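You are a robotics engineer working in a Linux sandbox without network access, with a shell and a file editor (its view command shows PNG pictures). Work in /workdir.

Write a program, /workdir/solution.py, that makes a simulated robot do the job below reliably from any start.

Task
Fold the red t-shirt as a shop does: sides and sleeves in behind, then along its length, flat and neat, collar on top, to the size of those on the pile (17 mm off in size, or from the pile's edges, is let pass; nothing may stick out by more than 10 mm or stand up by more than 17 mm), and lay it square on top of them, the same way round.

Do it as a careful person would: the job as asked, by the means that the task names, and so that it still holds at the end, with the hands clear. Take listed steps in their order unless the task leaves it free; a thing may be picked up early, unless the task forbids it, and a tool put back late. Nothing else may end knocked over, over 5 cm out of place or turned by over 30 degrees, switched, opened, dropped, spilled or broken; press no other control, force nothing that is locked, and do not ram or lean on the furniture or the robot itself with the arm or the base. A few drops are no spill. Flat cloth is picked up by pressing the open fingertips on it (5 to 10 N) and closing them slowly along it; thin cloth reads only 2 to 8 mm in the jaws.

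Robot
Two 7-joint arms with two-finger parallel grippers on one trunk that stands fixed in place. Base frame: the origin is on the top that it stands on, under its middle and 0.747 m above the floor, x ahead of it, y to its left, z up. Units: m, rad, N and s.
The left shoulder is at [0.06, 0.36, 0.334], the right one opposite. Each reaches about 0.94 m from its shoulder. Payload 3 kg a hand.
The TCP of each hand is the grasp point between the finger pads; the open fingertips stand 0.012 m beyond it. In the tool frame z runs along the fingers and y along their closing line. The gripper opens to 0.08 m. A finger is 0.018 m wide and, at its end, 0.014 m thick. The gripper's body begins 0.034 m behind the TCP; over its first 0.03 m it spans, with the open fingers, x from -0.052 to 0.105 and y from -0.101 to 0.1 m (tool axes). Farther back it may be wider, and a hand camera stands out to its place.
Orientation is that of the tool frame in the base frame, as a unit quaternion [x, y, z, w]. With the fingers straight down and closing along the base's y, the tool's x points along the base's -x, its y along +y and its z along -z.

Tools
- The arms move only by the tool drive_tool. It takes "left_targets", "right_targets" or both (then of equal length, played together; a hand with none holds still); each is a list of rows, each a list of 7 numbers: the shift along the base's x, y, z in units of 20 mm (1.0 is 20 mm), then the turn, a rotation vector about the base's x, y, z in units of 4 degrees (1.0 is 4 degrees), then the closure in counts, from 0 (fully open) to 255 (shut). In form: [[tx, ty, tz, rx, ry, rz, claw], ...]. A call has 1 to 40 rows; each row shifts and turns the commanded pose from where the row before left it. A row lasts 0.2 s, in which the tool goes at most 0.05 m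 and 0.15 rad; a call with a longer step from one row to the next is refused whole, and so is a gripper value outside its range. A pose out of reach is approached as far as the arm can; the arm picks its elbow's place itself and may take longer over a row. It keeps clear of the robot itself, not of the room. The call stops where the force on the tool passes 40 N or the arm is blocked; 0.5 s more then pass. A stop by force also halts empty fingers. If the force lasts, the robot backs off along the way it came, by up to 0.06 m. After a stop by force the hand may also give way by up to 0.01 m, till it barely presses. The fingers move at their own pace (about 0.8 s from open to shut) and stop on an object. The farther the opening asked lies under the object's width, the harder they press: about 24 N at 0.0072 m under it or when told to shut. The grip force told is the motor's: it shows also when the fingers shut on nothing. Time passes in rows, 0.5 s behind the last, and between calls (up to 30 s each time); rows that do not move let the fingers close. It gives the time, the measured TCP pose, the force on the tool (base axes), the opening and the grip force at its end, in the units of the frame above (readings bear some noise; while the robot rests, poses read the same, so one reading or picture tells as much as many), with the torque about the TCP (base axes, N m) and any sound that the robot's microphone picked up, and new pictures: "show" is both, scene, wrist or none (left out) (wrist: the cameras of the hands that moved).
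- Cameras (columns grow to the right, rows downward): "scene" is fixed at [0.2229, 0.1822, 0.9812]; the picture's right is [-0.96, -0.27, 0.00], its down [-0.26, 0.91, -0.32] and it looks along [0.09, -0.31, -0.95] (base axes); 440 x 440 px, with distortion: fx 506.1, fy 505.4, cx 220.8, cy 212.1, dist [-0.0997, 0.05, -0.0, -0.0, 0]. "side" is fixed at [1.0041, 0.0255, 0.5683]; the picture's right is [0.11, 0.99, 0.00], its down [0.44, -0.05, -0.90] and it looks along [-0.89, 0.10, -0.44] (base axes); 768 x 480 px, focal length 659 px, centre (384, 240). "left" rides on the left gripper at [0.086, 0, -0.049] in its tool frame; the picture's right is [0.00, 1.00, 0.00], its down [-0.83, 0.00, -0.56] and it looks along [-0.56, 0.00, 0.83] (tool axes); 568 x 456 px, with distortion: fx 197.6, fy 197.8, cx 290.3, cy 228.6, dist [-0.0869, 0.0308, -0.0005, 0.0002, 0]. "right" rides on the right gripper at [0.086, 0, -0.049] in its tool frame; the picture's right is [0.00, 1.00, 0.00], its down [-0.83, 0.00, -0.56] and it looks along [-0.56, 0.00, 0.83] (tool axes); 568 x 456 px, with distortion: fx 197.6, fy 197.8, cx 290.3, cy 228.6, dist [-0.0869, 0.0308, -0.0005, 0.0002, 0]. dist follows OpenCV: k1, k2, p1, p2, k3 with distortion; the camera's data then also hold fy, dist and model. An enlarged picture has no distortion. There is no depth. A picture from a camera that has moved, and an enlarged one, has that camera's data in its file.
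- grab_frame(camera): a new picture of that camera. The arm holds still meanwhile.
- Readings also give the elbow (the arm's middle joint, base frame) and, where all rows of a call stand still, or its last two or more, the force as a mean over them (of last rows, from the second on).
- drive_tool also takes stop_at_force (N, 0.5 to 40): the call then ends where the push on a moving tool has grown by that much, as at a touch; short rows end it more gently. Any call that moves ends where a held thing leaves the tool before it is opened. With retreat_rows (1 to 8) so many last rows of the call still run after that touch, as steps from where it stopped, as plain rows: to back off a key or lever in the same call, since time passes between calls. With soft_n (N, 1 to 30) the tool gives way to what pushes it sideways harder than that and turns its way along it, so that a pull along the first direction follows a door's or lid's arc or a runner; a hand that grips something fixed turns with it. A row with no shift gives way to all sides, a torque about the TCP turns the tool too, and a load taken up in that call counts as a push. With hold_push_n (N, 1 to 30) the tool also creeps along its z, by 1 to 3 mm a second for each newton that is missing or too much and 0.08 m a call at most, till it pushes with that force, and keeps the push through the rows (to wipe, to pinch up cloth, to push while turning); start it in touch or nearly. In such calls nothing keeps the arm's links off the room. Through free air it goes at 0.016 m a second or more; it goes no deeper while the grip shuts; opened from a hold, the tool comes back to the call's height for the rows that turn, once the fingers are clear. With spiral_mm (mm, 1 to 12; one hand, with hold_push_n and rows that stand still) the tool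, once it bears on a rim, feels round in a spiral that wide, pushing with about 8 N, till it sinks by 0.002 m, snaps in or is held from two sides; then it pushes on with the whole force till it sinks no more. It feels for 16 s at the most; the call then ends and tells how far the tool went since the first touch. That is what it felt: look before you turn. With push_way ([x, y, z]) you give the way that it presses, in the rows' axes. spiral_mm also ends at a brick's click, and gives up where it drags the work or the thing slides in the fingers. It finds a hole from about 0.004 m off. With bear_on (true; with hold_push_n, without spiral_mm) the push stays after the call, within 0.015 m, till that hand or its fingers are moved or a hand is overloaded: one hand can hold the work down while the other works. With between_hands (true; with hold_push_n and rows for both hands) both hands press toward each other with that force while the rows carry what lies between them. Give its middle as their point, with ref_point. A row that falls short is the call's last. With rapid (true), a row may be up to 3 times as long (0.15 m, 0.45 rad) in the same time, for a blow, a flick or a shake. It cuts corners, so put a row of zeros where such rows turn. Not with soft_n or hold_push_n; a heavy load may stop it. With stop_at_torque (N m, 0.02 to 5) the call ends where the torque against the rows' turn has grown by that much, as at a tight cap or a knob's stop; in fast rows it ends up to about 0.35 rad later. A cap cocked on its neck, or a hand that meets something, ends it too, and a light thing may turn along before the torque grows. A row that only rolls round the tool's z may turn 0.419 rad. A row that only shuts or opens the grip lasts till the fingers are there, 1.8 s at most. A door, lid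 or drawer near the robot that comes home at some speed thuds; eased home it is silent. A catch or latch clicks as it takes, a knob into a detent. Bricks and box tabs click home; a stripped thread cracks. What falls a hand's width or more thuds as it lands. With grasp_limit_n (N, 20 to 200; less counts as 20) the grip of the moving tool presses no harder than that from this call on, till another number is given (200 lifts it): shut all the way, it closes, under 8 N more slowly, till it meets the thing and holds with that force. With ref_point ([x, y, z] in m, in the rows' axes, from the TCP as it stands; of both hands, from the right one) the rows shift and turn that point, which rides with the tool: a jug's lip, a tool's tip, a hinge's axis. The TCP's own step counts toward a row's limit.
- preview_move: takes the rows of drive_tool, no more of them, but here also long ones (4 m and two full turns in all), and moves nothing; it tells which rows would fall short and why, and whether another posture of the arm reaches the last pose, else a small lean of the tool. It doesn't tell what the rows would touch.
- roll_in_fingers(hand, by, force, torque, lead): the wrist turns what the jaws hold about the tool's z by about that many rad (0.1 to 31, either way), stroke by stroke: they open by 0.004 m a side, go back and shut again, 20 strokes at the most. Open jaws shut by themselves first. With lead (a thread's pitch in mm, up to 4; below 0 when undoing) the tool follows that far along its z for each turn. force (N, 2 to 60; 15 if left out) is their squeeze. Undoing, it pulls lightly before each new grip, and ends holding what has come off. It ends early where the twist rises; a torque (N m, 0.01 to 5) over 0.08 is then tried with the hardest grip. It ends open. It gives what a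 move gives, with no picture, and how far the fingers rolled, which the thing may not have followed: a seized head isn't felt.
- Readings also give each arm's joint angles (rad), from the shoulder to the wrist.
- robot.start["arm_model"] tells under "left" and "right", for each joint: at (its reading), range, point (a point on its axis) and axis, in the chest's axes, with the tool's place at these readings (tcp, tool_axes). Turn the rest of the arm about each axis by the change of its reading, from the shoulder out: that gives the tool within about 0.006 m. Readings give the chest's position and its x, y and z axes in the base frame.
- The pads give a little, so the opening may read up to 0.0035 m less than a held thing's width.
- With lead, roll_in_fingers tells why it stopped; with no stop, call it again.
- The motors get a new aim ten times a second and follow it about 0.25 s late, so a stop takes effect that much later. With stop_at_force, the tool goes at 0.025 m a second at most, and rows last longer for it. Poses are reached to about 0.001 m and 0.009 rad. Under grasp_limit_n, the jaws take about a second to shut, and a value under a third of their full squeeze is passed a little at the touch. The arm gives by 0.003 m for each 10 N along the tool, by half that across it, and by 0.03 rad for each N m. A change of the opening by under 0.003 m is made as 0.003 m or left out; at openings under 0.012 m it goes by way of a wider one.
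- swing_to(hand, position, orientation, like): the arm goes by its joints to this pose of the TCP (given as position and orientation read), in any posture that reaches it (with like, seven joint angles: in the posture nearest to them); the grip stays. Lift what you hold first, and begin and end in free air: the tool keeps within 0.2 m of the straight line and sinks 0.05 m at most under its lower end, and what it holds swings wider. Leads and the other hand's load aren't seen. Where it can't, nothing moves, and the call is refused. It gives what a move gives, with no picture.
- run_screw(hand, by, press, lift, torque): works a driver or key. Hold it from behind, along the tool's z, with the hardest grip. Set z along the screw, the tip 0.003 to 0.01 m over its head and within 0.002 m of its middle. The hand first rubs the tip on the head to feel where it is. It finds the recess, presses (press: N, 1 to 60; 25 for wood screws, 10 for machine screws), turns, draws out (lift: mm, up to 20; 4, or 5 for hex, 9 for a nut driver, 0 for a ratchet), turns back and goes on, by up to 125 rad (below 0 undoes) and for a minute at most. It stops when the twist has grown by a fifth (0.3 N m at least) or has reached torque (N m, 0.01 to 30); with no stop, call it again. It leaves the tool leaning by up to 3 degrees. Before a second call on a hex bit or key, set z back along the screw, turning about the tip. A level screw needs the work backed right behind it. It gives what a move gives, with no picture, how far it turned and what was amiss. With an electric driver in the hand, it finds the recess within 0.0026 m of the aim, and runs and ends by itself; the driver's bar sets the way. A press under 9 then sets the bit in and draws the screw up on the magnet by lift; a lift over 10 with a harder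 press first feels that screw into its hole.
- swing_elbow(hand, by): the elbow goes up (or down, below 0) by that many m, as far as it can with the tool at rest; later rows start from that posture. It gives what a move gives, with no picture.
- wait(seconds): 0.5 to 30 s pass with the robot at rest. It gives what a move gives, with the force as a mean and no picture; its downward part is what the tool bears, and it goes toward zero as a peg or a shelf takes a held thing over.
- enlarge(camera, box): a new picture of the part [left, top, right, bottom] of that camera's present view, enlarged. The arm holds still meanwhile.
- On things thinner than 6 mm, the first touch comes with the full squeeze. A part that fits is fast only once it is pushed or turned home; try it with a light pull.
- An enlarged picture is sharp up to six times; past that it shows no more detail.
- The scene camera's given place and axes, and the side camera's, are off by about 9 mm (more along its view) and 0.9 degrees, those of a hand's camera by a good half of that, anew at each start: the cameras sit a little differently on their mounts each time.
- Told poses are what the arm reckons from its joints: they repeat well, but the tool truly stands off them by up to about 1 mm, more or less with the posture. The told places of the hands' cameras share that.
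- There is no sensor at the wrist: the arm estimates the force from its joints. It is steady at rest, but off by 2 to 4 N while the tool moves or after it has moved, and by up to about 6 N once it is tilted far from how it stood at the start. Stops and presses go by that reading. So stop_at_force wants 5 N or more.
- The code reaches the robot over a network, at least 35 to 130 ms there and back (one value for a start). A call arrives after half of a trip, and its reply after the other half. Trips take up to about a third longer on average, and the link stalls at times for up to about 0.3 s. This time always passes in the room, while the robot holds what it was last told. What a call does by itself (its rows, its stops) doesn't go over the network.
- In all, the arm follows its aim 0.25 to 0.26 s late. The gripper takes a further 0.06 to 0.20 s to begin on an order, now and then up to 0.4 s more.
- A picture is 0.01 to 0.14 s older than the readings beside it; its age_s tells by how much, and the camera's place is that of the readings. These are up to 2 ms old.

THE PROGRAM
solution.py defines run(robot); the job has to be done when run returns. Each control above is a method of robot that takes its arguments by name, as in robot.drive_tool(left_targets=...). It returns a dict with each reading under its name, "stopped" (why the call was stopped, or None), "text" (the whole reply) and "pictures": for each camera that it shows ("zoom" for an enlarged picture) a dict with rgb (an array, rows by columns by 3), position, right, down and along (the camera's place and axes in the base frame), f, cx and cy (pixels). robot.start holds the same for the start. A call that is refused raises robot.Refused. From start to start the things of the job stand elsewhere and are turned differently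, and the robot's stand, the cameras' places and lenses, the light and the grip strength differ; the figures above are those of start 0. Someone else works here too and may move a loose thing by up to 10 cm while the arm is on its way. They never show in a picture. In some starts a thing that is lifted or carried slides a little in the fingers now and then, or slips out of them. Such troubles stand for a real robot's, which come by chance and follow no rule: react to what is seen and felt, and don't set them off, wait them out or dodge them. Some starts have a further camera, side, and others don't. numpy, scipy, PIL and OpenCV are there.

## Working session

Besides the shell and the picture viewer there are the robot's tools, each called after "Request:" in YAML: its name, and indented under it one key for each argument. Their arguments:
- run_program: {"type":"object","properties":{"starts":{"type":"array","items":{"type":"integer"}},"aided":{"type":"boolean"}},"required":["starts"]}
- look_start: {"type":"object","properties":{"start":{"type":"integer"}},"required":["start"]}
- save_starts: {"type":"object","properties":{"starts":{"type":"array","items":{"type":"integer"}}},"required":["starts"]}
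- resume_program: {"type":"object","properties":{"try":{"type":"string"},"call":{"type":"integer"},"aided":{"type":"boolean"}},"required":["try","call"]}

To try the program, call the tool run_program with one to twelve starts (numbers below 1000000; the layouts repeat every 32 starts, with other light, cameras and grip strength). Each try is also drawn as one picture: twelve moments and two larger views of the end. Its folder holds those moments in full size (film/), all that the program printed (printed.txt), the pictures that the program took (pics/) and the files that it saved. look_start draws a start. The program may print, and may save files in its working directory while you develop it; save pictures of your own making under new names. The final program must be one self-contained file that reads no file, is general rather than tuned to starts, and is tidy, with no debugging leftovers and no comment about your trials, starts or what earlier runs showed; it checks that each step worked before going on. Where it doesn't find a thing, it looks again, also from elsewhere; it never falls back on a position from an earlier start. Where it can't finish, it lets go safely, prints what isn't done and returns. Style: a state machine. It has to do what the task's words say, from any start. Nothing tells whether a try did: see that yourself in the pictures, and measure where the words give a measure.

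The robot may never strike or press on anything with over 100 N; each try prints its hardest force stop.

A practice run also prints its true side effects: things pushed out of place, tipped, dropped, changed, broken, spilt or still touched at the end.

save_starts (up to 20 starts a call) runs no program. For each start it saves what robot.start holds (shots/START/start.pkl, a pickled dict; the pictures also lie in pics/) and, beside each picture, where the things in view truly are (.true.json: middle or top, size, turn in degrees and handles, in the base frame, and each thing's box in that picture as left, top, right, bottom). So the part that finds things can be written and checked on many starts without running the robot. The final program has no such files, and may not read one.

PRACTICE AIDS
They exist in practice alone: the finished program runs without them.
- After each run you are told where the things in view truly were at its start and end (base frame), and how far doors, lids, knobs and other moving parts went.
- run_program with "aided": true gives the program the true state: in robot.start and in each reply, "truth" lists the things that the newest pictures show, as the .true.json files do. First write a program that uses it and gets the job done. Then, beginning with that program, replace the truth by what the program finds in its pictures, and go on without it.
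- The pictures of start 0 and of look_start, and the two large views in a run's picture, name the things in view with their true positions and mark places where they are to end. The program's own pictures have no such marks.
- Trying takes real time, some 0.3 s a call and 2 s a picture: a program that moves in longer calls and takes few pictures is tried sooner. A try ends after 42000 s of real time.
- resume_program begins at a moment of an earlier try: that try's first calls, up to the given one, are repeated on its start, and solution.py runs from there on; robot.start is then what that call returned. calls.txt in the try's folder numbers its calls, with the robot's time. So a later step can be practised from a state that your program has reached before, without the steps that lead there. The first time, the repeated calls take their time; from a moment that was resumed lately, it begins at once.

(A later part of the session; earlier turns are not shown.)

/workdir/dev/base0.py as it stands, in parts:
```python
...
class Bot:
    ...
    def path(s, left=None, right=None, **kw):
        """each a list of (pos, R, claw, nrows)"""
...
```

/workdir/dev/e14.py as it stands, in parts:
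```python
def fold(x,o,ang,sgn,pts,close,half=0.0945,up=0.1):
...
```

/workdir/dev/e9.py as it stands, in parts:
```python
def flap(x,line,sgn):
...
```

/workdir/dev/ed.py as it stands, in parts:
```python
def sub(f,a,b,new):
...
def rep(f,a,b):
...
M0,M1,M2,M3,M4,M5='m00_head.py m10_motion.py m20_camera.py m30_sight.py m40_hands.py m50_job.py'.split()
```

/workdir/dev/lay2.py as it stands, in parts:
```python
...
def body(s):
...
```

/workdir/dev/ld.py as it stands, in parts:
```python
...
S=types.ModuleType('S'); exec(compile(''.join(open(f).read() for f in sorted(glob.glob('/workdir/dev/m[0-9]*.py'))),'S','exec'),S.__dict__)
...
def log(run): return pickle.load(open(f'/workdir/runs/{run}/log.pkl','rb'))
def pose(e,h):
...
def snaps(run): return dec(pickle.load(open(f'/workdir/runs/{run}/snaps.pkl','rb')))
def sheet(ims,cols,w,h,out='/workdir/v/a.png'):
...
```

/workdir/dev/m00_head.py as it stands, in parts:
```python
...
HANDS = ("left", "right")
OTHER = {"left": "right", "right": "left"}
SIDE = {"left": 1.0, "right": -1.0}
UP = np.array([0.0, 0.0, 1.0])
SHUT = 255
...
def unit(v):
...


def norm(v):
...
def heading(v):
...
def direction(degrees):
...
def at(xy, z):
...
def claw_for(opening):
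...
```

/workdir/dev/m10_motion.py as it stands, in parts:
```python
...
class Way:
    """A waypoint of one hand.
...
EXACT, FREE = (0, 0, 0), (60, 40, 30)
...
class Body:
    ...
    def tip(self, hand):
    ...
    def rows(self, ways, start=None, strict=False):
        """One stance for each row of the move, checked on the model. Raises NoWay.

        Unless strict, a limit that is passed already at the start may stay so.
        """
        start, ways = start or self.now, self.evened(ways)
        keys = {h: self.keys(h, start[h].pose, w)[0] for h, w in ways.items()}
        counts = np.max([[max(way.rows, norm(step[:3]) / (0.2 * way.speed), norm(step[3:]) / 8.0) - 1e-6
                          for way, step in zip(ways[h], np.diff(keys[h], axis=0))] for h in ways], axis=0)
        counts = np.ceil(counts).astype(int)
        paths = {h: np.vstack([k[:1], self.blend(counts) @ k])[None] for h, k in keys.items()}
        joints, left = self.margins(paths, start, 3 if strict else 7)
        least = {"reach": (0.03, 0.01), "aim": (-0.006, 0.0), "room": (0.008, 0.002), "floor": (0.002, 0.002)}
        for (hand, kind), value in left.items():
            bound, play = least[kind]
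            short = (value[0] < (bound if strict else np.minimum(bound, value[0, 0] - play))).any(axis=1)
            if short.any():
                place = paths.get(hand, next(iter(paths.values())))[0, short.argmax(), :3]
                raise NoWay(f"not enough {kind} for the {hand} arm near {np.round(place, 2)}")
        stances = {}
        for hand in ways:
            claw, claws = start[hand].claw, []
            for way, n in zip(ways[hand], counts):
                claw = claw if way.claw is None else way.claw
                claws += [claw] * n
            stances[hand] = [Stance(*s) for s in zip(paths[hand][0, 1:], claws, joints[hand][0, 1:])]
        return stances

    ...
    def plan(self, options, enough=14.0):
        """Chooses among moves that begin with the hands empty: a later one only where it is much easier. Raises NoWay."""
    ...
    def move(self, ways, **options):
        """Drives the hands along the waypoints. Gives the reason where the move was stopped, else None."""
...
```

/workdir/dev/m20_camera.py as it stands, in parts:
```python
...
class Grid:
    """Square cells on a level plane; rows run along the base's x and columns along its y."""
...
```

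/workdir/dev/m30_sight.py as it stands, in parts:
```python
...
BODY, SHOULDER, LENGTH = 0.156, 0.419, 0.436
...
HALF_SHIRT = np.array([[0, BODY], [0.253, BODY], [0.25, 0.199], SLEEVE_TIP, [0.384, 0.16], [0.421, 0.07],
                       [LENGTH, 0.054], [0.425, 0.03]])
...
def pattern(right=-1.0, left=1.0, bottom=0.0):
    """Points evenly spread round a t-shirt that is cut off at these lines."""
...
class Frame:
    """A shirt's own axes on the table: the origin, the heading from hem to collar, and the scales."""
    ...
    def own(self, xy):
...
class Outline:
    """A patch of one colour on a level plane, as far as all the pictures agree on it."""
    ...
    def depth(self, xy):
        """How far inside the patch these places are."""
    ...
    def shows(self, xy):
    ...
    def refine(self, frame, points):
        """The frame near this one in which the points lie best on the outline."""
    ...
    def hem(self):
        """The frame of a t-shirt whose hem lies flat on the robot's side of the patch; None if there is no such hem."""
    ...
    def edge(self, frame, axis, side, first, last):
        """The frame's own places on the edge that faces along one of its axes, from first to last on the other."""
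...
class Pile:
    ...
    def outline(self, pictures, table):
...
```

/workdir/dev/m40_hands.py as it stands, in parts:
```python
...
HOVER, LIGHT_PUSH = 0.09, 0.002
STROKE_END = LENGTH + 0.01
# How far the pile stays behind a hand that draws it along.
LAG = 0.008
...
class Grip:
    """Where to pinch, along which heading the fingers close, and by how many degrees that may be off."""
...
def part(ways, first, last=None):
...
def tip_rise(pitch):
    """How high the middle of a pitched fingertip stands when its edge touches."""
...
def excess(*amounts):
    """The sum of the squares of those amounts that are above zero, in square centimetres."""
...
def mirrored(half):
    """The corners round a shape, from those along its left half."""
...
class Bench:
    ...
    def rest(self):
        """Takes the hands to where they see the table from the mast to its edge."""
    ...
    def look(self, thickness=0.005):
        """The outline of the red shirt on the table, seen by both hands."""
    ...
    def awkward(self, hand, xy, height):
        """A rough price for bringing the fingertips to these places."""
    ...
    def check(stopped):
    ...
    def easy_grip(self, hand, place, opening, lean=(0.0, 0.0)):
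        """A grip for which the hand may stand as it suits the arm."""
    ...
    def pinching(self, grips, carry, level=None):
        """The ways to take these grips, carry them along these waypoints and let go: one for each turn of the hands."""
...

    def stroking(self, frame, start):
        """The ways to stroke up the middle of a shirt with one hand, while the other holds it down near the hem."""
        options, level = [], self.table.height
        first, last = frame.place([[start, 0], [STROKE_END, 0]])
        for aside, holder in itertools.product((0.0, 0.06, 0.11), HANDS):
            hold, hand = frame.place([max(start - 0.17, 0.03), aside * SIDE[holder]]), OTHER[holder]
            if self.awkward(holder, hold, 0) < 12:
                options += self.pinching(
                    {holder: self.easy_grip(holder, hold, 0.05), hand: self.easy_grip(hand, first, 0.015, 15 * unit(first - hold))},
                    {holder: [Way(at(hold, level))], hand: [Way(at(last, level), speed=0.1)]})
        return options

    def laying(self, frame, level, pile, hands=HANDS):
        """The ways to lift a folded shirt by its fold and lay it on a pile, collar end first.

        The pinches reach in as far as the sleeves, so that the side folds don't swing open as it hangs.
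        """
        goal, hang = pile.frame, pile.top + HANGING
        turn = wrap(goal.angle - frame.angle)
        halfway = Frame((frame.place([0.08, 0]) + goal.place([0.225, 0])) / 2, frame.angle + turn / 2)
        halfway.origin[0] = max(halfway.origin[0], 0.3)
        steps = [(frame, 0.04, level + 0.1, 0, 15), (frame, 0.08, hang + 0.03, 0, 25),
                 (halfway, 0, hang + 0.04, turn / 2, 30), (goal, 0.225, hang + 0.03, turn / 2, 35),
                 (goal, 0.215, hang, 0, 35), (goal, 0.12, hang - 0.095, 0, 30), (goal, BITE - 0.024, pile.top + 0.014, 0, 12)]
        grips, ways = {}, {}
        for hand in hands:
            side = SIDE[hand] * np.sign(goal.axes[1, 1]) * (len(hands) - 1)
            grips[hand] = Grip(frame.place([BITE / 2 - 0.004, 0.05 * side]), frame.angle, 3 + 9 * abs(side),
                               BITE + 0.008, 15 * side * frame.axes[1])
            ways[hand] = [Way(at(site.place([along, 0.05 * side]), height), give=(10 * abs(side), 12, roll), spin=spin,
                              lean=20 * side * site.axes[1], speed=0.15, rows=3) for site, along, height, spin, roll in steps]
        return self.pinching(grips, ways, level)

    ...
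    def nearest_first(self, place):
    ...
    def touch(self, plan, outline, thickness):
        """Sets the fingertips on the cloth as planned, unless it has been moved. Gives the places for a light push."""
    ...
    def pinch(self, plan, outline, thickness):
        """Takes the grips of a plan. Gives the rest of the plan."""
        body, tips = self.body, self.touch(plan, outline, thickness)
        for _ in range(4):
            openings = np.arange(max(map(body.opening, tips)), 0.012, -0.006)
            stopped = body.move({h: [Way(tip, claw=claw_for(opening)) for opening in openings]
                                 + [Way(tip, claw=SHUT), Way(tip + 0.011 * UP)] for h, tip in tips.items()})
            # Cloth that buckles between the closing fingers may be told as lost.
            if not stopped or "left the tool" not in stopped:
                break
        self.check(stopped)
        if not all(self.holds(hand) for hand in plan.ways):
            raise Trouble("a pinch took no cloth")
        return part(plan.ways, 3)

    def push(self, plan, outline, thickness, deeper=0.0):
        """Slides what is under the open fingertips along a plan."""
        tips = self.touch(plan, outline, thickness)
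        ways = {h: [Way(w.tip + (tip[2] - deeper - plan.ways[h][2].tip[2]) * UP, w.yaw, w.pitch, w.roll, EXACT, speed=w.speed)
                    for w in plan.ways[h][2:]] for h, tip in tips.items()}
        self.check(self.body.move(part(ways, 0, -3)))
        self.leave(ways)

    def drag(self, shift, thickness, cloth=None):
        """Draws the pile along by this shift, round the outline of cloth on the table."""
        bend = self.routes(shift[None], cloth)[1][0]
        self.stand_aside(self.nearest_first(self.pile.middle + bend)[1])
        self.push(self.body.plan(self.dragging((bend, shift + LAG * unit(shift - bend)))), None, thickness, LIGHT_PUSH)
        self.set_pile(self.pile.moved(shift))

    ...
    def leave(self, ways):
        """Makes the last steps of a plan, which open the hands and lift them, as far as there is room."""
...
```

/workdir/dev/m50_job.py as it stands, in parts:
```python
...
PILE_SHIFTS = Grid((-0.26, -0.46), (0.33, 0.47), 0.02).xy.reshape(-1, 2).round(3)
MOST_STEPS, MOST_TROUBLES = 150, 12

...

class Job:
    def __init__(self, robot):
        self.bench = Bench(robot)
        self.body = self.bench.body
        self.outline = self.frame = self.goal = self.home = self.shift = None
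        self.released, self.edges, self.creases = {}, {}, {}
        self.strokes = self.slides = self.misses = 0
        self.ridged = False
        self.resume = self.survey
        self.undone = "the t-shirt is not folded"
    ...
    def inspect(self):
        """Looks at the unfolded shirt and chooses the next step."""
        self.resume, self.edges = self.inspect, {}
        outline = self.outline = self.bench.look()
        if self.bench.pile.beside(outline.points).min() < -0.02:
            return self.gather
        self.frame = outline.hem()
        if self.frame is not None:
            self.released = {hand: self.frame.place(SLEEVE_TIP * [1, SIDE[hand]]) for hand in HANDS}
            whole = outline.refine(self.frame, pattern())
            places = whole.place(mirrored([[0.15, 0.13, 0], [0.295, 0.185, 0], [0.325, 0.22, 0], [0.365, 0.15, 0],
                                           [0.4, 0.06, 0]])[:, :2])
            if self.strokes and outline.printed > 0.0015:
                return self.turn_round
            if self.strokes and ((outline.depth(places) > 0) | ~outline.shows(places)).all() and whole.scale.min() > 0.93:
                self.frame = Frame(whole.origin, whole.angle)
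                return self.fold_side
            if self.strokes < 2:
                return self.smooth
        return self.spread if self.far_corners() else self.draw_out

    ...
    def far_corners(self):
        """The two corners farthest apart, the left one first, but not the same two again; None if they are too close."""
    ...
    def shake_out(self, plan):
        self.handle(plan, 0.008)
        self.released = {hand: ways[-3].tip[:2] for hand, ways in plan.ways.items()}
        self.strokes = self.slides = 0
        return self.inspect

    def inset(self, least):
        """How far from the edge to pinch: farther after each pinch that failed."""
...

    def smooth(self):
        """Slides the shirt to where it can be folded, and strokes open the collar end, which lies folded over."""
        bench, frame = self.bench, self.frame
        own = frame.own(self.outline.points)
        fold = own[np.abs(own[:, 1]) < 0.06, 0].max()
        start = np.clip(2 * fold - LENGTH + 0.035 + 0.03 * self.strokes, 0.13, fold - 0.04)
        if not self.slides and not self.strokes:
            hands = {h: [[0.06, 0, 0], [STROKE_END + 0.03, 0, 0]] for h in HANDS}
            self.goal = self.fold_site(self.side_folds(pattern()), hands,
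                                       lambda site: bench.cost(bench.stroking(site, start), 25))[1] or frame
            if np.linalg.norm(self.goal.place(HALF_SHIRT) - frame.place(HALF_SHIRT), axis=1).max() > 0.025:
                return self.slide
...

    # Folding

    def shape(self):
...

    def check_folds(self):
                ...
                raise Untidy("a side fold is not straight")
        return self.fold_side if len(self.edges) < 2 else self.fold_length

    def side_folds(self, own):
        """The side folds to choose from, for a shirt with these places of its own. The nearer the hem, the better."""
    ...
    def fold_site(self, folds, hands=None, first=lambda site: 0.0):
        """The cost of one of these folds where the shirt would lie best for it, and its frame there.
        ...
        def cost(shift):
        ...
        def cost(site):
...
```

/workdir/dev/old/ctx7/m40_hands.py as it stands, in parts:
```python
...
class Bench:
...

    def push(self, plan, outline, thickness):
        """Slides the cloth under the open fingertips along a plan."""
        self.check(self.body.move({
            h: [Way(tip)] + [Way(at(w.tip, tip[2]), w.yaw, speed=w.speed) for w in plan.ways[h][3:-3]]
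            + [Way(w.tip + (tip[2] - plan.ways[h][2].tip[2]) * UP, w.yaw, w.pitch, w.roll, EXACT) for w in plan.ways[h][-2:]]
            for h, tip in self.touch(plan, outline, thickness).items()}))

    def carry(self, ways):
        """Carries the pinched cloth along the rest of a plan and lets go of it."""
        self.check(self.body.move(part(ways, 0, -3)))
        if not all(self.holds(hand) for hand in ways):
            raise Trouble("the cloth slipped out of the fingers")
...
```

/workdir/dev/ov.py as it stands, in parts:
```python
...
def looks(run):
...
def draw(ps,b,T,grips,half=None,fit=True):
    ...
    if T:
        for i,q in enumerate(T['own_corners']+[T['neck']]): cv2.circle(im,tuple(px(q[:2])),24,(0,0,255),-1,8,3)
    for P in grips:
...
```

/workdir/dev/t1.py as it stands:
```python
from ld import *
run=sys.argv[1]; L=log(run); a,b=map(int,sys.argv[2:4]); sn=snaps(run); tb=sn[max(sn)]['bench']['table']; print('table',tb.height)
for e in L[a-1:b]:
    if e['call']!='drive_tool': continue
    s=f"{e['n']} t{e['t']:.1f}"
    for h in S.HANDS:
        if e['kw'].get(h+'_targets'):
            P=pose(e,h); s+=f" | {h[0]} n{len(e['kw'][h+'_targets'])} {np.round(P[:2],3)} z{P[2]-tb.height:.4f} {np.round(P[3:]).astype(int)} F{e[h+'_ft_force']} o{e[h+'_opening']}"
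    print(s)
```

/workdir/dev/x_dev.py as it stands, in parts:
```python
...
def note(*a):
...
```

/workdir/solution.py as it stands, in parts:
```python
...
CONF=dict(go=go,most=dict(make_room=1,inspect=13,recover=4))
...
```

```bash
cd /workdir/dev; python3 t1.py 064_start139 138 145 | cut -c1-220; python3 t1.py 064_start137 73 81| cut -c1-220; python3 t1.py 064_start137 90 96| cut -c1-220; cat st.py; python3 - <<'E'
from ld import *
for run,n in (('064_start139',145),('064_start139',163),('064_start143',127),('064_start137',80)):
    e=log(run)[n-1]; print(run,e['right_joint angles'],np.round(e['kw']['right_targets'],2).tolist()[:7])
E
```

```text
table -0.0030072011055838578
139 t194.6 | l n6 [0.338 0.273] z0.0148 [18 22  0] F[0.2, 0.3, 3.4] o0.0359 | r n6 [ 0.188 -0.143] z0.0146 [17 19  0] F[0.5, 0.9, 0.0] o0.036
140 t195.3 | l n1 [0.338 0.273] z0.0128 [18 22  0] F[0.9, -1.2, 3.0] o0.0359 | r n1 [ 0.188 -0.143] z0.0119 [17 19  0] F[0.8, 0.8, -1.0] o0.036
141 t196.1 | l n1 [0.338 0.273] z0.0093 [18 22  0] F[0.3, -1.6, 3.7] o0.0359 | r n1 [ 0.188 -0.142] z0.0098 [17 19  0] F[2.0, 0.3, -1.1] o0.036
142 t196.9 | l n1 [0.338 0.273] z0.0080 [18 22  0] F[-0.2, -1.5, 6.3] o0.0358 | r n1 [ 0.188 -0.142] z0.0070 [17 19  0] F[2.2, 0.5, -1.0] o0.036
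143 t197.6 | l n1 [0.338 0.273] z0.0070 [18 22  1] F[-2.3, -1.0, 12.2] o0.0358 | r n1 [ 0.188 -0.142] z0.0053 [17 19  0] F[-0.7, -0.3, 3.0] o0.036
144 t198.4 | r n1 [ 0.189 -0.142] z0.0049 [17 19  0] F[-0.8, -0.5, 7.0] o0.0359
145 t204.8 | l n6 [0.339 0.272] z0.0078 [18 22  0] F[-0.8, -0.2, 6.0] o0.0037 | r n6 [ 0.189 -0.142] z0.0048 [17 20  0] F[-0.4, -0.9, 13.3] o0.003
table -0.003061434663324855
77 t105.6 | l n7 [0.307 0.133] z0.0078 [-36  12   0] F[-0.1, -1.1, -1.0] o0.0198 | r n7 [ 0.259 -0.112] z0.0077 [58 14  0] F[-0.3, -0.1, -0.5] o0.0198
78 t106.4 | l n1 [0.307 0.133] z0.0049 [-36  12   0] F[-0.6, -1.6, -0.5] o0.0198 | r n1 [ 0.259 -0.112] z0.0060 [58 14  0] F[0.5, 0.2, 0.6] o0.0198
79 t107.2 | l n1 [0.307 0.133] z0.0039 [-36  12   0] F[-1.4, -0.7, 3.8] o0.0198 | r n1 [ 0.259 -0.112] z0.0042 [58 13  0] F[-1.3, -0.3, 24.2] o0.0198
80 t108.6 | l n5 [0.313 0.157] z0.0045 [-38  12   0] F[-0.4, -1.3, -0.5] o0.0198 | r n5 [ 0.254 -0.08 ] z0.0048 [55 14  0] F[0.6, -1.0, 5.8] o0.0198
81 t109.5 | l n1 [0.313 0.157] z0.0046 [-38  12   0] F[-0.6, -1.3, -1.4] o0.0396 | r n1 [ 0.254 -0.08 ] z0.0050 [55 14  0] F[0.5, 0.1, 2.7] o0.0394
table -0.003061434663324855
92 t121.3 | l n7 [0.307 0.134] z0.0072 [-41  12   0] F[-0.7, -0.6, -2.1] o0.0198 | r n7 [ 0.331 -0.158] z0.0076 [40 12  0] F[-0.1, 0.1, 1.2] o0.0198
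93 t122.0 | l n1 [0.306 0.134] z0.0050 [-41  12   0] F[-0.8, -0.7, -1.6] o0.0198 | r n1 [ 0.331 -0.158] z0.0063 [40 12  0] F[-0.7, -0.6, 4.4] o0.0198
94 t122.8 | l n1 [0.307 0.134] z0.0039 [-41  12   0] F[-1.2, -0.2, 3.4] o0.0198
95 t124.0 | l n3 [0.292 0.165] z0.0039 [-41  12   0] F[-0.3, -2.2, 3.7] o0.0198 | r n3 [ 0.317 -0.122] z0.0061 [40 12  0] F[0.6, -1.5, 3.9] o0.0198
96 t125.3 | l n4 [0.311 0.172] z0.1085 [-41  15   1] F[-0.6, 0.1, -1.2] o0.0198 | r n4 [ 0.332 -0.134] z0.1101 [40 10  0] F[-0.6, -0.4, -2.0] o0.0198
"""st.py run...: force stops with the calls before"""
from ld import *
for run in sys.argv[1:]:
    L=log(run); sn=snaps(run); z=sn[max(sn)]['bench']['table'].height
    for i,e in enumerate(L):
        if e.get('stopped') and 'limit' in e['stopped']:
            h='left' if 'left hand' in e['stopped'] else 'right'; print(run,e['n'],e['stopped'][8:75])
            for x in L[i-2:i+1]:
                if h+'_orientation' in x:
                    P=pose(x,h); r=x['kw'].get(h+'_targets') or []
                    print('   ',x['n'],x['call'][:5],np.round(P[:2],3),f'z{P[2]-z:.4f}',np.round(P[3:]).astype(int),'F',x[h+'_ft_force'],'o',x[h+'_opening'],'q',np.round(x[h+'_joint angles'],1).tolist() if x is e else '',[(round(k[2]*20,1),k[6]) for k in r][:7])
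064_start139 [0.668, 0.253, 0.314, 2.906, 0.483, 0.295, 0.201] [[0.0, 0.0, 0.0, 0.0, 0.0, 0.0, 141.0], [0.0, 0.0, 0.0, 0.0, 0.0, 0.0, 160.0], [0.0, 0.0, 0.0, 0.0, 0.0, 0.0, 179.0], [0.0, 0.0, 0.0, 0.0, 0.0, 0.0, 198.0], [0.0, 0.0, 0.0, 0.0, 0.0, 0.0, 255.0], [0.0, 0.0, 0.55, 0.0, 0.0, 0.0, 255.0]]
064_start139 [0.609, 0.255, 0.321, 2.894, 0.396, 0.316, 0.195] [[0.0, 0.0, 0.0, 0.0, 0.0, 0.0, 140.0], [0.0, 0.0, 0.0, 0.0, 0.0, 0.0, 159.0], [0.0, 0.0, 0.0, 0.0, 0.0, 0.0, 178.0], [0.0, 0.0, 0.0, 0.0, 0.0, 0.0, 198.0], [0.0, 0.0, 0.0, 0.0, 0.0, 0.0, 255.0], [0.0, 0.0, 0.55, 0.0, 0.0, 0.0, 255.0]]
064_start143 [0.689, 0.276, 0.305, 2.902, 0.335, 0.229, 0.229] [[0.0, 0.0, 0.0, 0.0, 0.0, 0.0, 141.0], [0.0, 0.0, 0.0, 0.0, 0.0, 0.0, 160.0], [0.0, 0.0, 0.0, 0.0, 0.0, 0.0, 179.0], [0.0, 0.0, 0.0, 0.0, 0.0, 0.0, 199.0], [0.0, 0.0, 0.0, 0.0, 0.0, 0.0, 255.0], [0.0, 0.0, 0.55, 0.0, 0.0, 0.0, 255.0]]
064_start137 [0.904, 0.33, 0.049, 2.691, -0.056, 0.367, 0.038] [[0.1, 0.16, -0.02, -0.03, 0.04, -0.02, 191.0], [-0.18, 0.77, 0.0, -0.0, -0.0, -0.31, 191.0], [-0.18, 0.77, -0.0, -0.0, 0.0, -0.31, 191.0], [-0.18, 0.77, 0.0, 0.0, -0.0, -0.31, 191.0], [-0.18, 0.77, 0.0, -0.0, 0.0, -0.31, 191.0]]
```

```bash
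cd /workdir/dev; cat > t3.py <<'E'
from ld import *
import glob,os
rows=[]
for d in sorted(glob.glob('/workdir/runs/0[56][0-9]_start*')):
    run=os.path.basename(d)
    if int(run[:3])<int(sys.argv[1]): continue
    try: L=log(run); sn=snaps(run); z=sn[max(sn)]['bench']['table'].height
    except Exception: continue
    for e in L[30:]:
        if e['call']!='drive_tool': continue
        for h in S.HANDS:
            r=e['kw'].get(h+'_targets')
            if not r: continue
            P=pose(e,h); zz=P[2]-z-S.tip_rise(P[4]); shut=r[0][6]<255 and r[-1][6]==255
            st=bool(e.get('stopped') and 'limit' in e['stopped'] and h in e['stopped'])
            if zz<0.007 or (shut and zz<0.03) or st: rows.append((run,e['n'],h,zz,P[4],e[h+'_ft_force'][2],st,shut,e[h+'_joint angles'],P))
print(len(rows))
for r in rows:
    if r[6] or r[5]>17: print(r[0],r[1],r[2][0],np.round(r[9][:2],2),f'z{r[3]:.4f} p{r[4]:.0f} F{r[5]}','STOP'*r[6],'shut'*r[7],np.round(r[8],2).tolist())
q6=np.array([abs(r[8][5]) for r in rows if r[7]]); st=np.array([r[6] for r in rows if r[7]]); q4=np.array([r[8][3] for r in rows if r[7]])
for a,b in((0,.25),(.25,.4),(.4,.6),(.6,3)): m=(q6>=a)&(q6<b); print('q6',a,b,m.sum(),st[m].sum())
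for a,b in((0,2.4),(2.4,2.6),(2.6,2.8),(2.8,3.2)): m=(q4>=a)&(q4<b); print('q4',a,b,m.sum(),st[m].sum())
E
python3 t3.py 53
```

```text
1175
062_start110 119 r [ 0.11 -0.08] z0.0023 p31 F9.4 STOP shut [0.72, 0.34, 0.47, 2.79, 0.74, 0.46, 0.29]
062_start111 227 l [0.33 0.29] z0.0027 p27 F1.9 STOP  [-0.02, 0.3, 0.18, 2.77, 0.47, 0.5, 0.18]
064_start137 79 r [ 0.26 -0.11] z0.0023 p13 F24.2   [0.88, 0.3, 0.01, 2.76, -0.1, 0.31, -0.02]
064_start137 80 r [ 0.25 -0.08] z0.0029 p14 F5.8 STOP  [0.9, 0.33, 0.05, 2.69, -0.06, 0.37, 0.04]
064_start139 96 l [0.22 0.08] z0.0022 p17 F21.8   [1.04, 0.32, 0.02, 2.7, 0.05, 0.42, 0.04]
064_start139 145 r [ 0.19 -0.14] z0.0021 p20 F13.3 STOP shut [0.67, 0.25, 0.31, 2.91, 0.48, 0.3, 0.2]
064_start139 163 r [ 0.2  -0.14] z0.0025 p20 F1.1 STOP shut [0.61, 0.26, 0.32, 2.89, 0.4, 0.32, 0.2]
064_start143 127 r [ 0.19 -0.13] z0.0022 p17 F16.0 STOP shut [0.69, 0.28, 0.3, 2.9, 0.34, 0.23, 0.23]
q6 0 0.25 59 1
q6 0.25 0.4 76 2
q6 0.4 0.6 77 1
q6 0.6 3 32 0
q4 0 2.4 44 0
q4 2.4 2.6 42 0
q4 2.6 2.8 89 1
q4 2.8 3.2 69 3
```

```bash
cd /workdir/dev; mkdir -p old/ctx12; cp m[0-9]*.py old/ctx12/; cat ed.py; cat > e_.py <<'E'
from ed import *
rep(M1,'''            bound, play = least[kind]
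''','''            bound, play = least[kind] if strict or hand != "other" else (0.0, 0.002)
''')
rep(M4,"STROKE_END = LENGTH + 0.01\n","")
sub(M4,"    def stroking(","    def laying(",'''    def stroking(self, frame, stroke):
        """The ways to make a stroke on a shirt with one hand, while the other holds it down from behind."""
        first, last = frame.place([stroke.first, stroke.last])
        level, options = self.table.height, []
        holds = frame.place(Grid((0.025, -0.13), (0.22, 0.135), 0.02).xy.reshape(-1, 2))
        gaps = np.linalg.norm(first - holds, axis=1)
        prices = (0.3 * excess(0.24 - gaps) + excess(0.04 - self.table.inset(holds))
                  + 0.1 * excess(0.93 - (first - holds) @ unit(last - first) / gaps))
        for holder in self.nearest_first(last)[::-1]:
            hand = OTHER[holder]
            best = np.argsort(prices + self.awkward(holder, holds, 0) + 0.02 * excess(0.1 - SIDE[holder] * (holds - first)[:, 1]))
            for hold in holds[best[:6:5]]:
                options += self.pinching(
                    {holder: self.easy_grip(holder, hold, 0.02),
                     hand: Grip(first, frame.angle + stroke.closing, 10, 0.075, 15 * unit(first - hold))},
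                    {holder: [Way(at(hold, level))], hand: [Way(at(last, level), spin=stroke.spin, speed=0.1)]})
        return options

''')
sub(M4,"        for _ in range(4):\n            openings","        self.check(stopped)\n        if not all(self.holds(hand) for hand in plan.ways)",'''        for _ in range(4):
            openings = np.arange(max(map(body.opening, tips)), 0.012, -0.006)
            # Cloth that buckles between the closing fingers may stop the move.
            stopped = body.move({h: [Way(tip, claw=claw_for(opening)) for opening in openings]
                                 + [Way(claw=SHUT), Way(tip + 0.011 * UP)] for h, tip in tips.items()})
            if not stopped:
                break
''')
sub(M4,"    def push(","    def drag(",'''    def push(self, plan, outline, thickness):
        """Slides what is under the open fingertips along a plan. A hand that works alone or stays put presses harder."""
        tips, ways = self.touch(plan, outline, thickness), {}
        for hand, (first, *rest) in part(plan.ways, 2).items():
            firm = len(tips) == 1 or norm(rest[0].tip - first.tip) == 0
            shift = tips[hand] - first.tip - firm * LIGHT_PUSH * UP
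            ways[hand] = [Way(w.tip + shift, w.yaw, w.pitch, w.roll, EXACT, speed=w.speed) for w in (first, *rest)]
        self.check(self.body.move(part(ways, 0, -3)))
        self.leave(ways)

''')
rep(M4,"None, thickness, LIGHT_PUSH)","None, thickness)")
rep(M5,'''class Job:
''','''class Stroke:
    """A stroke that opens a flap, in the shirt's own axes: the fingers take a piece of its edge across the fold."""

    def __init__(self, place, closing, fold):
        slant = np.clip(-heading([1, np.polyfit(fold[:, 1], fold[:, 0], 1)[0]]), closing - 120, closing - 60)
        outward = direction(slant)
        self.width = (place - fold.mean(axis=0)) @ outward
        self.first, self.last = place - (2 * self.width - 0.005) * outward, place + 0.02 * outward
        self.spin = 2 * (closing - slant - 90)
        self.closing = closing - self.spin


class Job:
''')
rep(M5,'''MOST_STEPS, MOST''','''# Pieces of the shirt's upper edge: a place just inside it, its heading, and from where to where it runs.
UPPER_EDGE = (((0.401, 0.096), 113, (0.03, 0.19)), ((0.401, -0.096), 67, (-0.19, -0.03)), ((0.415, 0.0), 90, (-0.06, 0.06)))
MOST_STEPS, MOST''')
sub(M5,"            whole = outline.refine(self.frame, pattern())","        return self.spread if self.far_corners()",'''            flaps, whole = self.flaps(), outline.refine(self.frame, pattern())
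            places = whole.place(mirrored([[0.15, 0.13, 0], [0.31, 0.18, 0], [0.365, 0.15, 0], [0.4, 0.06, 0]])[:, :2])
            if outline.printed > 0.0015 and not flaps:
                return self.turn_round
            if flaps and self.strokes < (2 if min(flap.width for flap in flaps) > 0.06 else 5):
                return self.smooth
            if self.strokes and ((outline.depth(places) > 0) | ~outline.shows(places)).all() and whole.scale.min() > 0.93:
                self.frame, self.strokes = Frame(whole.origin, whole.angle), 0
                return self.fold_side
''')
sub(M5,"    def smooth(self):","    # Folding\n",'''    def flaps(self):
        """The strokes for those pieces of the upper edge that lie folded over."""
        folds = [(place, closing, self.outline.edge(self.frame, 0, 1, *across))
                 for place, closing, across in UPPER_EDGE if np.sign(place[1]) not in self.edges]
        strokes = [Stroke(place, closing, fold) for place, closing, fold in folds if len(fold) > 5]
        return [s for s in strokes if s.width > 0.007 and self.bench.table.inset(self.frame.place(s.first)) > 0.03]

    def smooth(self):
        """Slides the shirt to where it can be folded, and strokes a flap open."""
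        bench, frame, flaps = self.bench, self.frame, self.flaps()
        if not (self.slides or self.strokes or self.edges):
            hands = {h: [[0.06, 0, 0], [LENGTH + 0.03, 0.1 * SIDE[h], 0]] for h in HANDS}
            self.goal = self.fold_site(self.side_folds(pattern()), hands, lambda site: max(
                bench.cost(bench.stroking(site, stroke), 25) for stroke in flaps[:2]))[1] or frame
            if np.linalg.norm(self.goal.place(HALF_SHIRT) - frame.place(HALF_SHIRT), axis=1).max() > 0.025:
                return self.slide
        self.strokes += 1
        bench.push(self.body.plan([ways for stroke in flaps[:2] for ways in bench.stroking(frame, stroke)], 25),
                   self.outline, 0.006)
        return self.resume

''')
E
python3 e_.py; cat > t4.py <<'E'
from ov import *
ims=[]
for a in sys.argv[1:]:
    run,sel=a.split(':'); ls=looks(run)
    for i in sel.split(','):
        n,ps,b,T,_=ls[int(i)]; im,o=draw(ps,b,T,[],0.3); f=o.hem()
        if f is None: print(run,i,'no hem'); continue
        j=object.__new__(S.Job); j.outline=o; j.frame=f; j.edges={}; j.bench=type('B',(),b)
        r=S.Outline(ps,S.is_red,o.height,b['table'],S.Grid(*S.WORK_AREA,0.005)); c=(r.points.min(0)+r.points.max(0))/2; px=lambda xy:tuple(np.int32(300-(xy-c)[::-1]*1000).tolist())
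        e=o.edge(f,0,1,-.05,.05); N=f.own(T['neck']); fl=j.flaps()
        print(run,n,'fold',np.round(e[:,0].mean(),3) if len(e) else None,'N',N.round(3),'2f-N',np.round(2*e[:,0].mean()-N[0],3) if len(e) else '',[round(s.width,3) for s in fl],'tips',f.own(np.array(T['own_corners'])[2:]).round(3).tolist(),'pr',round(o.printed,4))
        cv2.polylines(im,[np.array([px(p) for p in f.place(S.pattern())])],1,(255,255,255))
        for s in fl[:2]:
            for k in(1,-1): cv2.arrowedLine(im,px(f.place(s.first+k*.045*S.direction(s.closing))),px(f.place(s.last+k*.045*S.direction(s.closing+s.spin))),(0,255,255),2)
        ims.append((im,f'{run} {n}'))
sheet(ims,4,375,375)
E
python3 mk.py; python3 t4.py 064_start128:5,6 064_start133:5,6,7 064_start130:5,6 064_start137:5,6 064_start139:5,6 064_start143:4
```

```text
def sub(f,a,b,new):
    s=open(f).read(); i=s.index(a); j=s.index(b,i) if b else len(s); open(f,'w').write(s[:i]+new+s[j:])
def rep(f,a,b):
    s=open(f).read(); assert s.count(a)==1,(a,s.count(a)); open(f,'w').write(s.replace(a,b))
M0,M1,M2,M3,M4,M5='m00_head.py m10_motion.py m20_camera.py m30_sight.py m40_hands.py m50_job.py'.split()
064_start128 104 fold 0.324 N [ 0.222 -0.008] 2f-N 0.426 [np.float64(0.079), np.float64(0.077), np.float64(0.091)] tips [[0.304, 0.236], [0.312, -0.235]] pr 0.0
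064_start128 120 fold None N [ 0.402 -0.024] 2f-N  [] tips [[0.347, 0.21], [0.329, -0.236]] pr 0.0
064_start133 118 fold 0.315 N [ 0.209 -0.006] 2f-N 0.42 [np.float64(0.088), np.float64(0.088), np.float64(0.1)] tips [[0.278, 0.233], [0.256, -0.233]] pr 0.0
064_start133 131 fold 0.309 N [ 0.203 -0.004] 2f-N 0.414 [np.float64(0.096), np.float64(0.092), np.float64(0.107)] tips [[0.279, 0.233], [0.263, -0.229]] pr 0.0
064_start133 147 fold 0.389 N [0.37  0.018] 2f-N 0.407 [np.float64(0.027), np.float64(0.039), np.float64(0.026)] tips [[0.281, 0.211], [0.29, -0.207]] pr 0.0
064_start130 103 fold 0.303 N [ 0.198 -0.011] 2f-N 0.407 [np.float64(0.095), np.float64(0.1), np.float64(0.112)] tips [[0.293, 0.221], [0.284, -0.241]] pr 0.0
064_start130 119 fold 0.339 N [0.323 0.063] 2f-N 0.355 [np.float64(0.076)] tips [[0.244, 0.213], [0.261, -0.185]] pr 0.0
064_start137 101 fold 0.286 N [ 0.173 -0.011] 2f-N 0.399 [np.float64(0.12), np.float64(0.106), np.float64(0.128)] tips [[0.227, 0.214], [0.282, -0.231]] pr 0.0
064_start137 117 fold None N [0.358 0.031] 2f-N  [np.float64(0.046)] tips [[0.273, 0.208], [0.292, -0.195]] pr 0.0
064_start139 103 fold 0.29 N [ 0.191 -0.01 ] 2f-N 0.389 [np.float64(0.114), np.float64(0.125)] tips [[0.252, 0.225], [0.231, -0.214]] pr 0.0
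064_start139 119 fold None N [ 0.362 -0.007] 2f-N  [] tips [[0.259, 0.204], [0.237, -0.166]] pr 0.0
064_start143 87 fold 0.309 N [ 0.193 -0.009] 2f-N 0.425 [np.float64(0.088), np.float64(0.106)] tips [[0.307, 0.216], [0.23, -0.179]] pr 0.0
```

View /workdir/v/a.png

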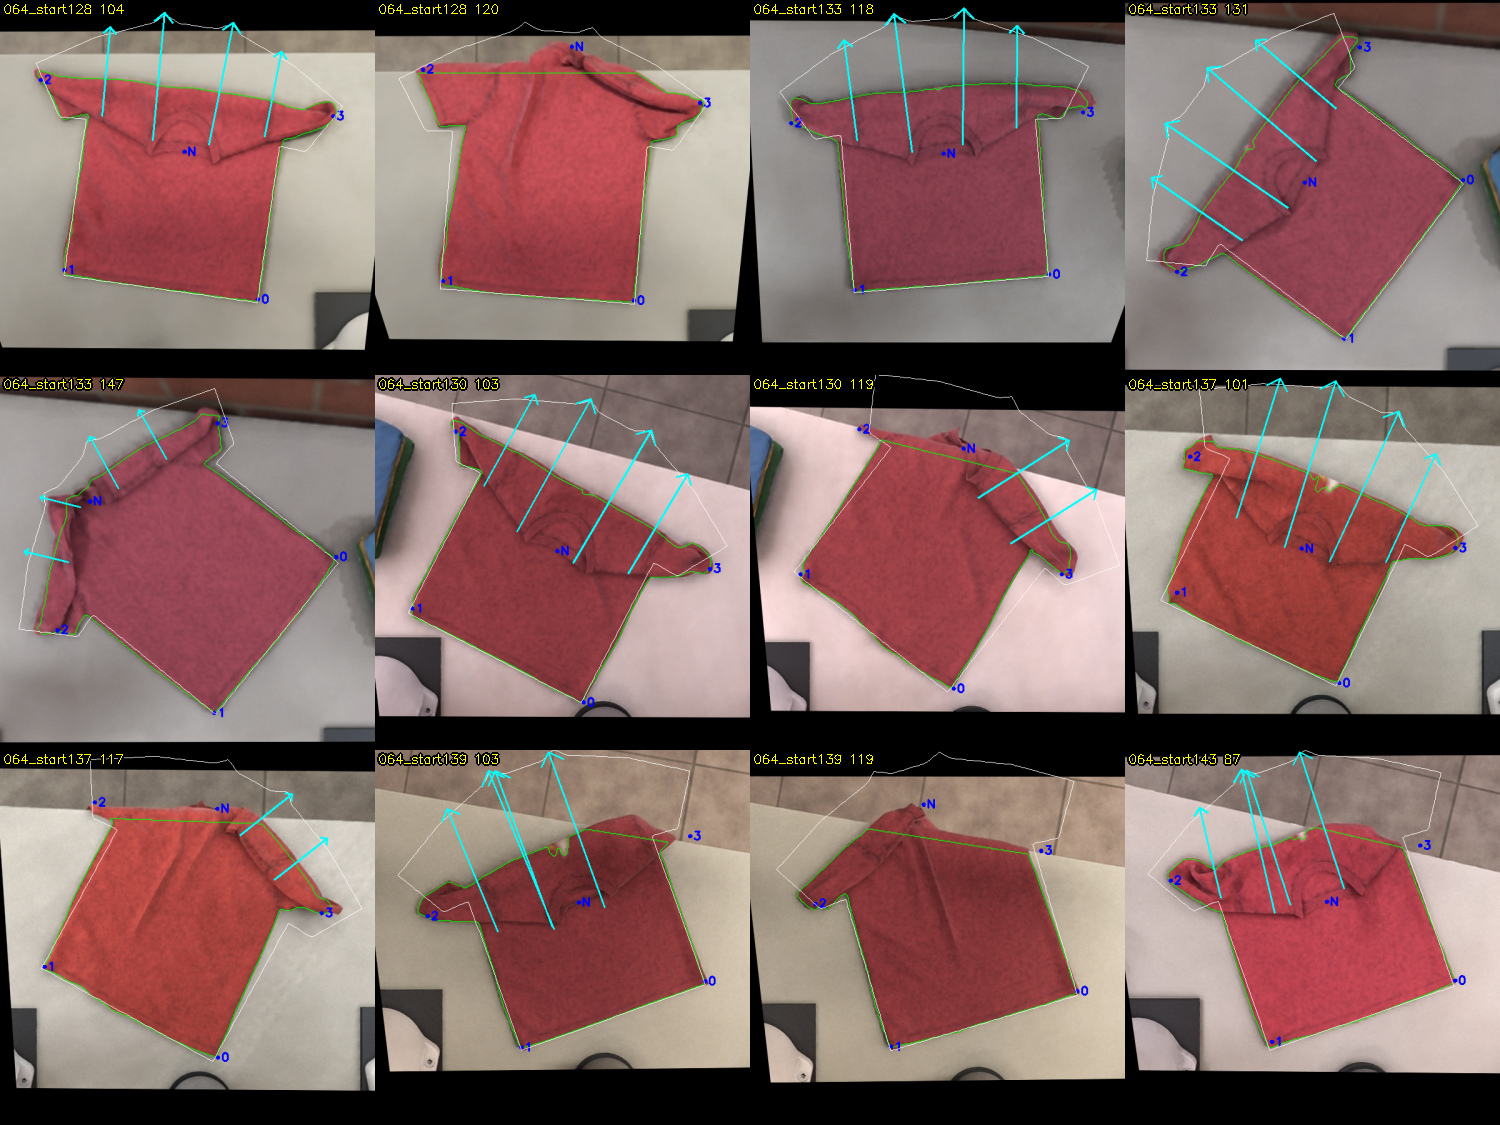

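```bash
cd /workdir/dev; cat > e_.py <<'E'
from ed import *
rep(M5,'''        slant = np.clip(-heading''','''        fold = np.c_[ndimage.grey_closing(fold[:, 0], 9), fold[:, 1]]  # the print may cut a notch into the outline
        slant = np.clip(-heading''')
rep(M5,"place - (2 * self.width - 0.005) * outward","place - (1.8 * self.width - 0.005) * outward")
rep(M5,'''        return self.fold_side if len(self.edges) < 2 else self.fold_length
''','''        if self.strokes < 3 and self.flaps():
            return self.smooth
        return self.fold_side if len(self.edges) < 2 else self.fold_length
''')
rep(M5,'''        self.slides = 0
        return fold
''','''        self.slides = self.strokes = 0
        return fold
''')
E
python3 e_.py; python3 mk.py "most=dict(fold_side=0,spread=0,draw_out=0,recover=2)" 064_start133 127
```

```text
resume 064_start133 at call 127 smooth
```

Request:
resume_program:
  try: "064_start133"
  call: 127
  aided: true

```text
start 133: the program ran to its end; ended at 199 s after 40 calls; force stops 2, the hardest at 61 N; side effects: tee pile was pushed out of place; picture: runs/065_start133/film.png
truly, at the start (base frame, m): red t-shirt middle [0.187, 0.141, 0.017], its own corners (two of the hem, then the upper outer ends) [[0.14, 0.112, -0.002], [0.19, 0.147, -0.003], [0.227, 0.084, -0.004], [0.129, 0.25, -0.003]], the middle of its top edge [0.228, 0.182, -0.003], 22% lying open; folded blue t-shirt middle [0.189, -0.14, 0.047], turned -74.0 degrees; folded yellow t-shirt middle [0.199, -0.142, 0.026], turned -73.0 degrees; folded green t-shirt middle [0.193, -0.136, 0.005], turned -76.0 degrees
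truly, at the end (base frame, m): red t-shirt middle [0.428, -0.018, 0.001], its own corners (two of the hem, then the upper outer ends) [[0.426, -0.275, -0.003], [0.19, -0.064, -0.002], [0.3, 0.185, 0.002], [0.64, -0.122, 0.017]], the middle of its top edge [0.431, -0.016, 0.001], 71% lying open
smooth: a move was stopped: stopped in row 4 (right hand): the force on the tool passed its limit at 61 N (the readings are from after the stop); the commanded pose is now the measured one
smooth: a move was stopped: stopped in row 3 (right hand): the force on the tool passed its limit at 57 N (the readings are from after the stop); the commanded pose is now the measured one
```

```bash
cd /workdir/dev; cut -c1-200 ../runs/065_start133/notes.txt | tail -30; python3 ov.py 4 065_start133:0,1,2,3,4,5,6,7
```

```text
#0 (m0) inspect t 164.2 w 0 open 0.72 top 0.025
#4 (m0) smooth t 164.2 w 3 open 0.72 top 0.025
   plan 0 cost 1.2 r [0.322, -0.179][35, 15]->[0.322, -0.179, -0.004][35, 15, 0] l [0.37, 0.048][35, 15]->[0.476, 0.202, -0.004][76, 15, 10]
STOP 14 stopped in row 4 (right hand): the force on the tool passed its limit at 61 N (the readings are from after the stop); the commanded pose is now the measured one
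PRINT smooth: a move was stopped: stopped in row 4 (right hand): the force on the tool passed its limit at 61 N (the readings are from after the stop); the commanded pose is now the measured one
#14 (m14) recover t 175.4 w 43 open 0.72 top 0.025
#17 (m17) inspect t 179.8 w 63 open 0.72 top 0.025
#23 (m19) smooth t 183.7 w 67 open 0.72 top 0.025
   plan 0 cost 0.6 r [0.324, -0.168][36, 14]->[0.324, -0.168, -0.004][36, 14, 0] l [0.392, 0.055][33, 11]->[0.503, 0.201, -0.004][72, 11, 10]
STOP 32 stopped in row 3 (right hand): the force on the tool passed its limit at 57 N (the readings are from after the stop); the commanded pose is now the measured one
PRINT smooth: a move was stopped: stopped in row 3 (right hand): the force on the tool passed its limit at 57 N (the readings are from after the stop); the commanded pose is now the measured one
#32 (m32) recover t 192.3 w 106 open 0.72 top 0.025
#35 (m35) inspect t 196.6 w 129 open 0.71 top 0.024
#40 (m36) spread t 198.4 w 132 open 0.71 top 0.024
HALT
END t 198.4 w 132
```

View /workdir/v/a.png

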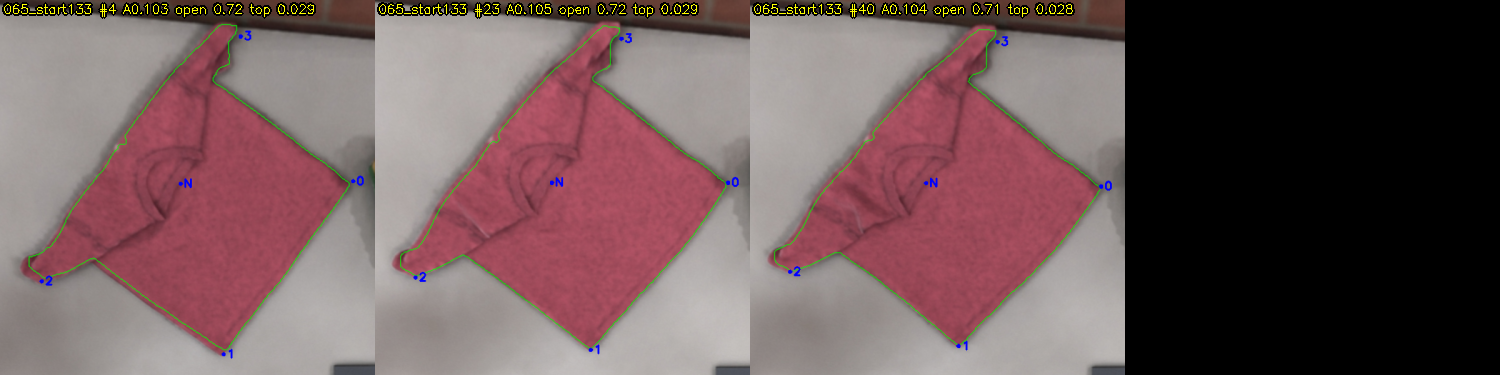

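```bash
cd /workdir/dev; cat > c9.py <<'E'
def xpush(b,plan,o,th,lift):
    tips,ways=b.touch(plan,o,th),{}
    note('touch',*[f"{h} z{b.body.tip(h)[2]-b.table.height-tip_rise(b.body.now[h].pose[4]):.4f} F{b.body.last[h+'_ft_force']}" for h in tips])
    for hand,(first,*rest) in part(plan.ways,2).items():
        shift=tips[hand]-first.tip+(norm(rest[0].tip-first.tip)>0)*lift*UP
        ways[hand]=[Way(w.tip+shift,w.yaw,w.pitch,w.roll,EXACT,speed=w.speed) for w in (first,*rest)]
    b.check(b.body.move(part(ways,0,-3)))
    note('end',*[f"{h} z{b.body.tip(h)[2]-b.table.height-tip_rise(b.body.now[h].pose[4]):.4f} F{b.body.last[h+'_ft_force']}" for h in tips])
    b.leave(ways)
def go(job):
    b=job.bench
    for i in range(CONF['n']):
        o=job.outline=b.look(); f=job.frame=o.hem(); rep(job.body,'look'); fl=job.flaps(); note([s.width for s in fl])
        if not fl: return
        s=fl[CONF.get('pick',0) if i==0 else 0]; d=unit(s.last-s.first); s.first=s.last-(0.02+2*s.width+CONF['behind'])*d
        xpush(b,job.body.plan(b.stroking(f,s),25),o,0.004,CONF['lift'])
    b.look(); rep(job.body,'end')
E
sed -i 's/self.easy_grip(holder, hold, 0.02)/self.easy_grip(holder, hold, 0.06)/' m40_hands.py
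python3 mk.py "go=go,n=3,behind=0.035,lift=0.0015" 064_start133 127 c9.py
```

```text
resume 064_start133 at call 127 smooth
```

Request:
resume_program:
  try: "064_start133"
  call: 127
  aided: true

```text
start 133: the program crashed; ended at 174 s after 12 calls; force stops 1, the hardest at 51 N; side effects: tee pile was pushed out of place; red tee is still touched; picture: runs/066_start133/film.png
truly, at the start (base frame, m): red t-shirt middle [0.187, 0.141, 0.017], its own corners (two of the hem, then the upper outer ends) [[0.14, 0.112, -0.002], [0.19, 0.147, -0.003], [0.227, 0.084, -0.004], [0.129, 0.25, -0.003]], the middle of its top edge [0.228, 0.182, -0.003], 22% lying open; folded blue t-shirt middle [0.189, -0.14, 0.047], turned -74.0 degrees; folded yellow t-shirt middle [0.199, -0.142, 0.026], turned -73.0 degrees; folded green t-shirt middle [0.193, -0.136, 0.005], turned -76.0 degrees
truly, at the end (base frame, m): red t-shirt middle [0.419, -0.03, 0.001], its own corners (two of the hem, then the upper outer ends) [[0.429, -0.286, -0.003], [0.175, -0.096, -0.003], [0.281, 0.171, 0.003], [0.641, -0.121, 0.017]], the middle of its top edge [0.425, -0.033, 0.001], 72% lying open; folded green t-shirt middle [0.393, -0.419, 0.005], turned -76.0 degrees; folded yellow t-shirt middle [0.4, -0.425, 0.026], turned -73.0 degrees; folded blue t-shirt middle [0.39, -0.423, 0.047], turned -75.0 degrees
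Traceback (most recent call last):
  File "solution.py", line 2125, in run
    try: CONF.get('go',Job.run)(job)
         ~~~~~~~~~~~~~~~~~~~~~~^^^^^
  File "solution.py", line 2145, in go
    xpush(b,job.body.plan(b.stroking(f,s),25),o,0.004,CONF['lift'])
    ~~~~~^^^^^^^^^^^^^^^^^^^^^^^^^^^^^^^^^^^^^^^^^^^^^^^^^^^^^^^^^^
  File "solution.py", line 2131, in xpush
    tips,ways=b.touch(plan,o,th),{}
              ~~~~~~~^^^^^^^^^^^
  File "solution.py", line 1317, in touch
    return self.press({h: w[2] for h, w in plan.ways.items()}, thickness)
           ~~~~~~~~~~^^^^^^^^^^^^^^^^^^^^^^^^^^^^^^^^^^^^^^^^^^^^^^^^^^^^
  File "solution.py", line 1309, in press
    self.check(body.move(steps))
    ~~~~~~~~~~^^^^^^^^^^^^^^^^^^
  File "solution.py", line 1140, in check
    raise Trouble(f"a move was stopped: {stopped}")
<run_path>.Trouble: a move was stopped: stopped in row 1 (left hand): the force on the tool passed its limit at 51 N (the readings are from after the stop); the commanded pose is now the measured one
```

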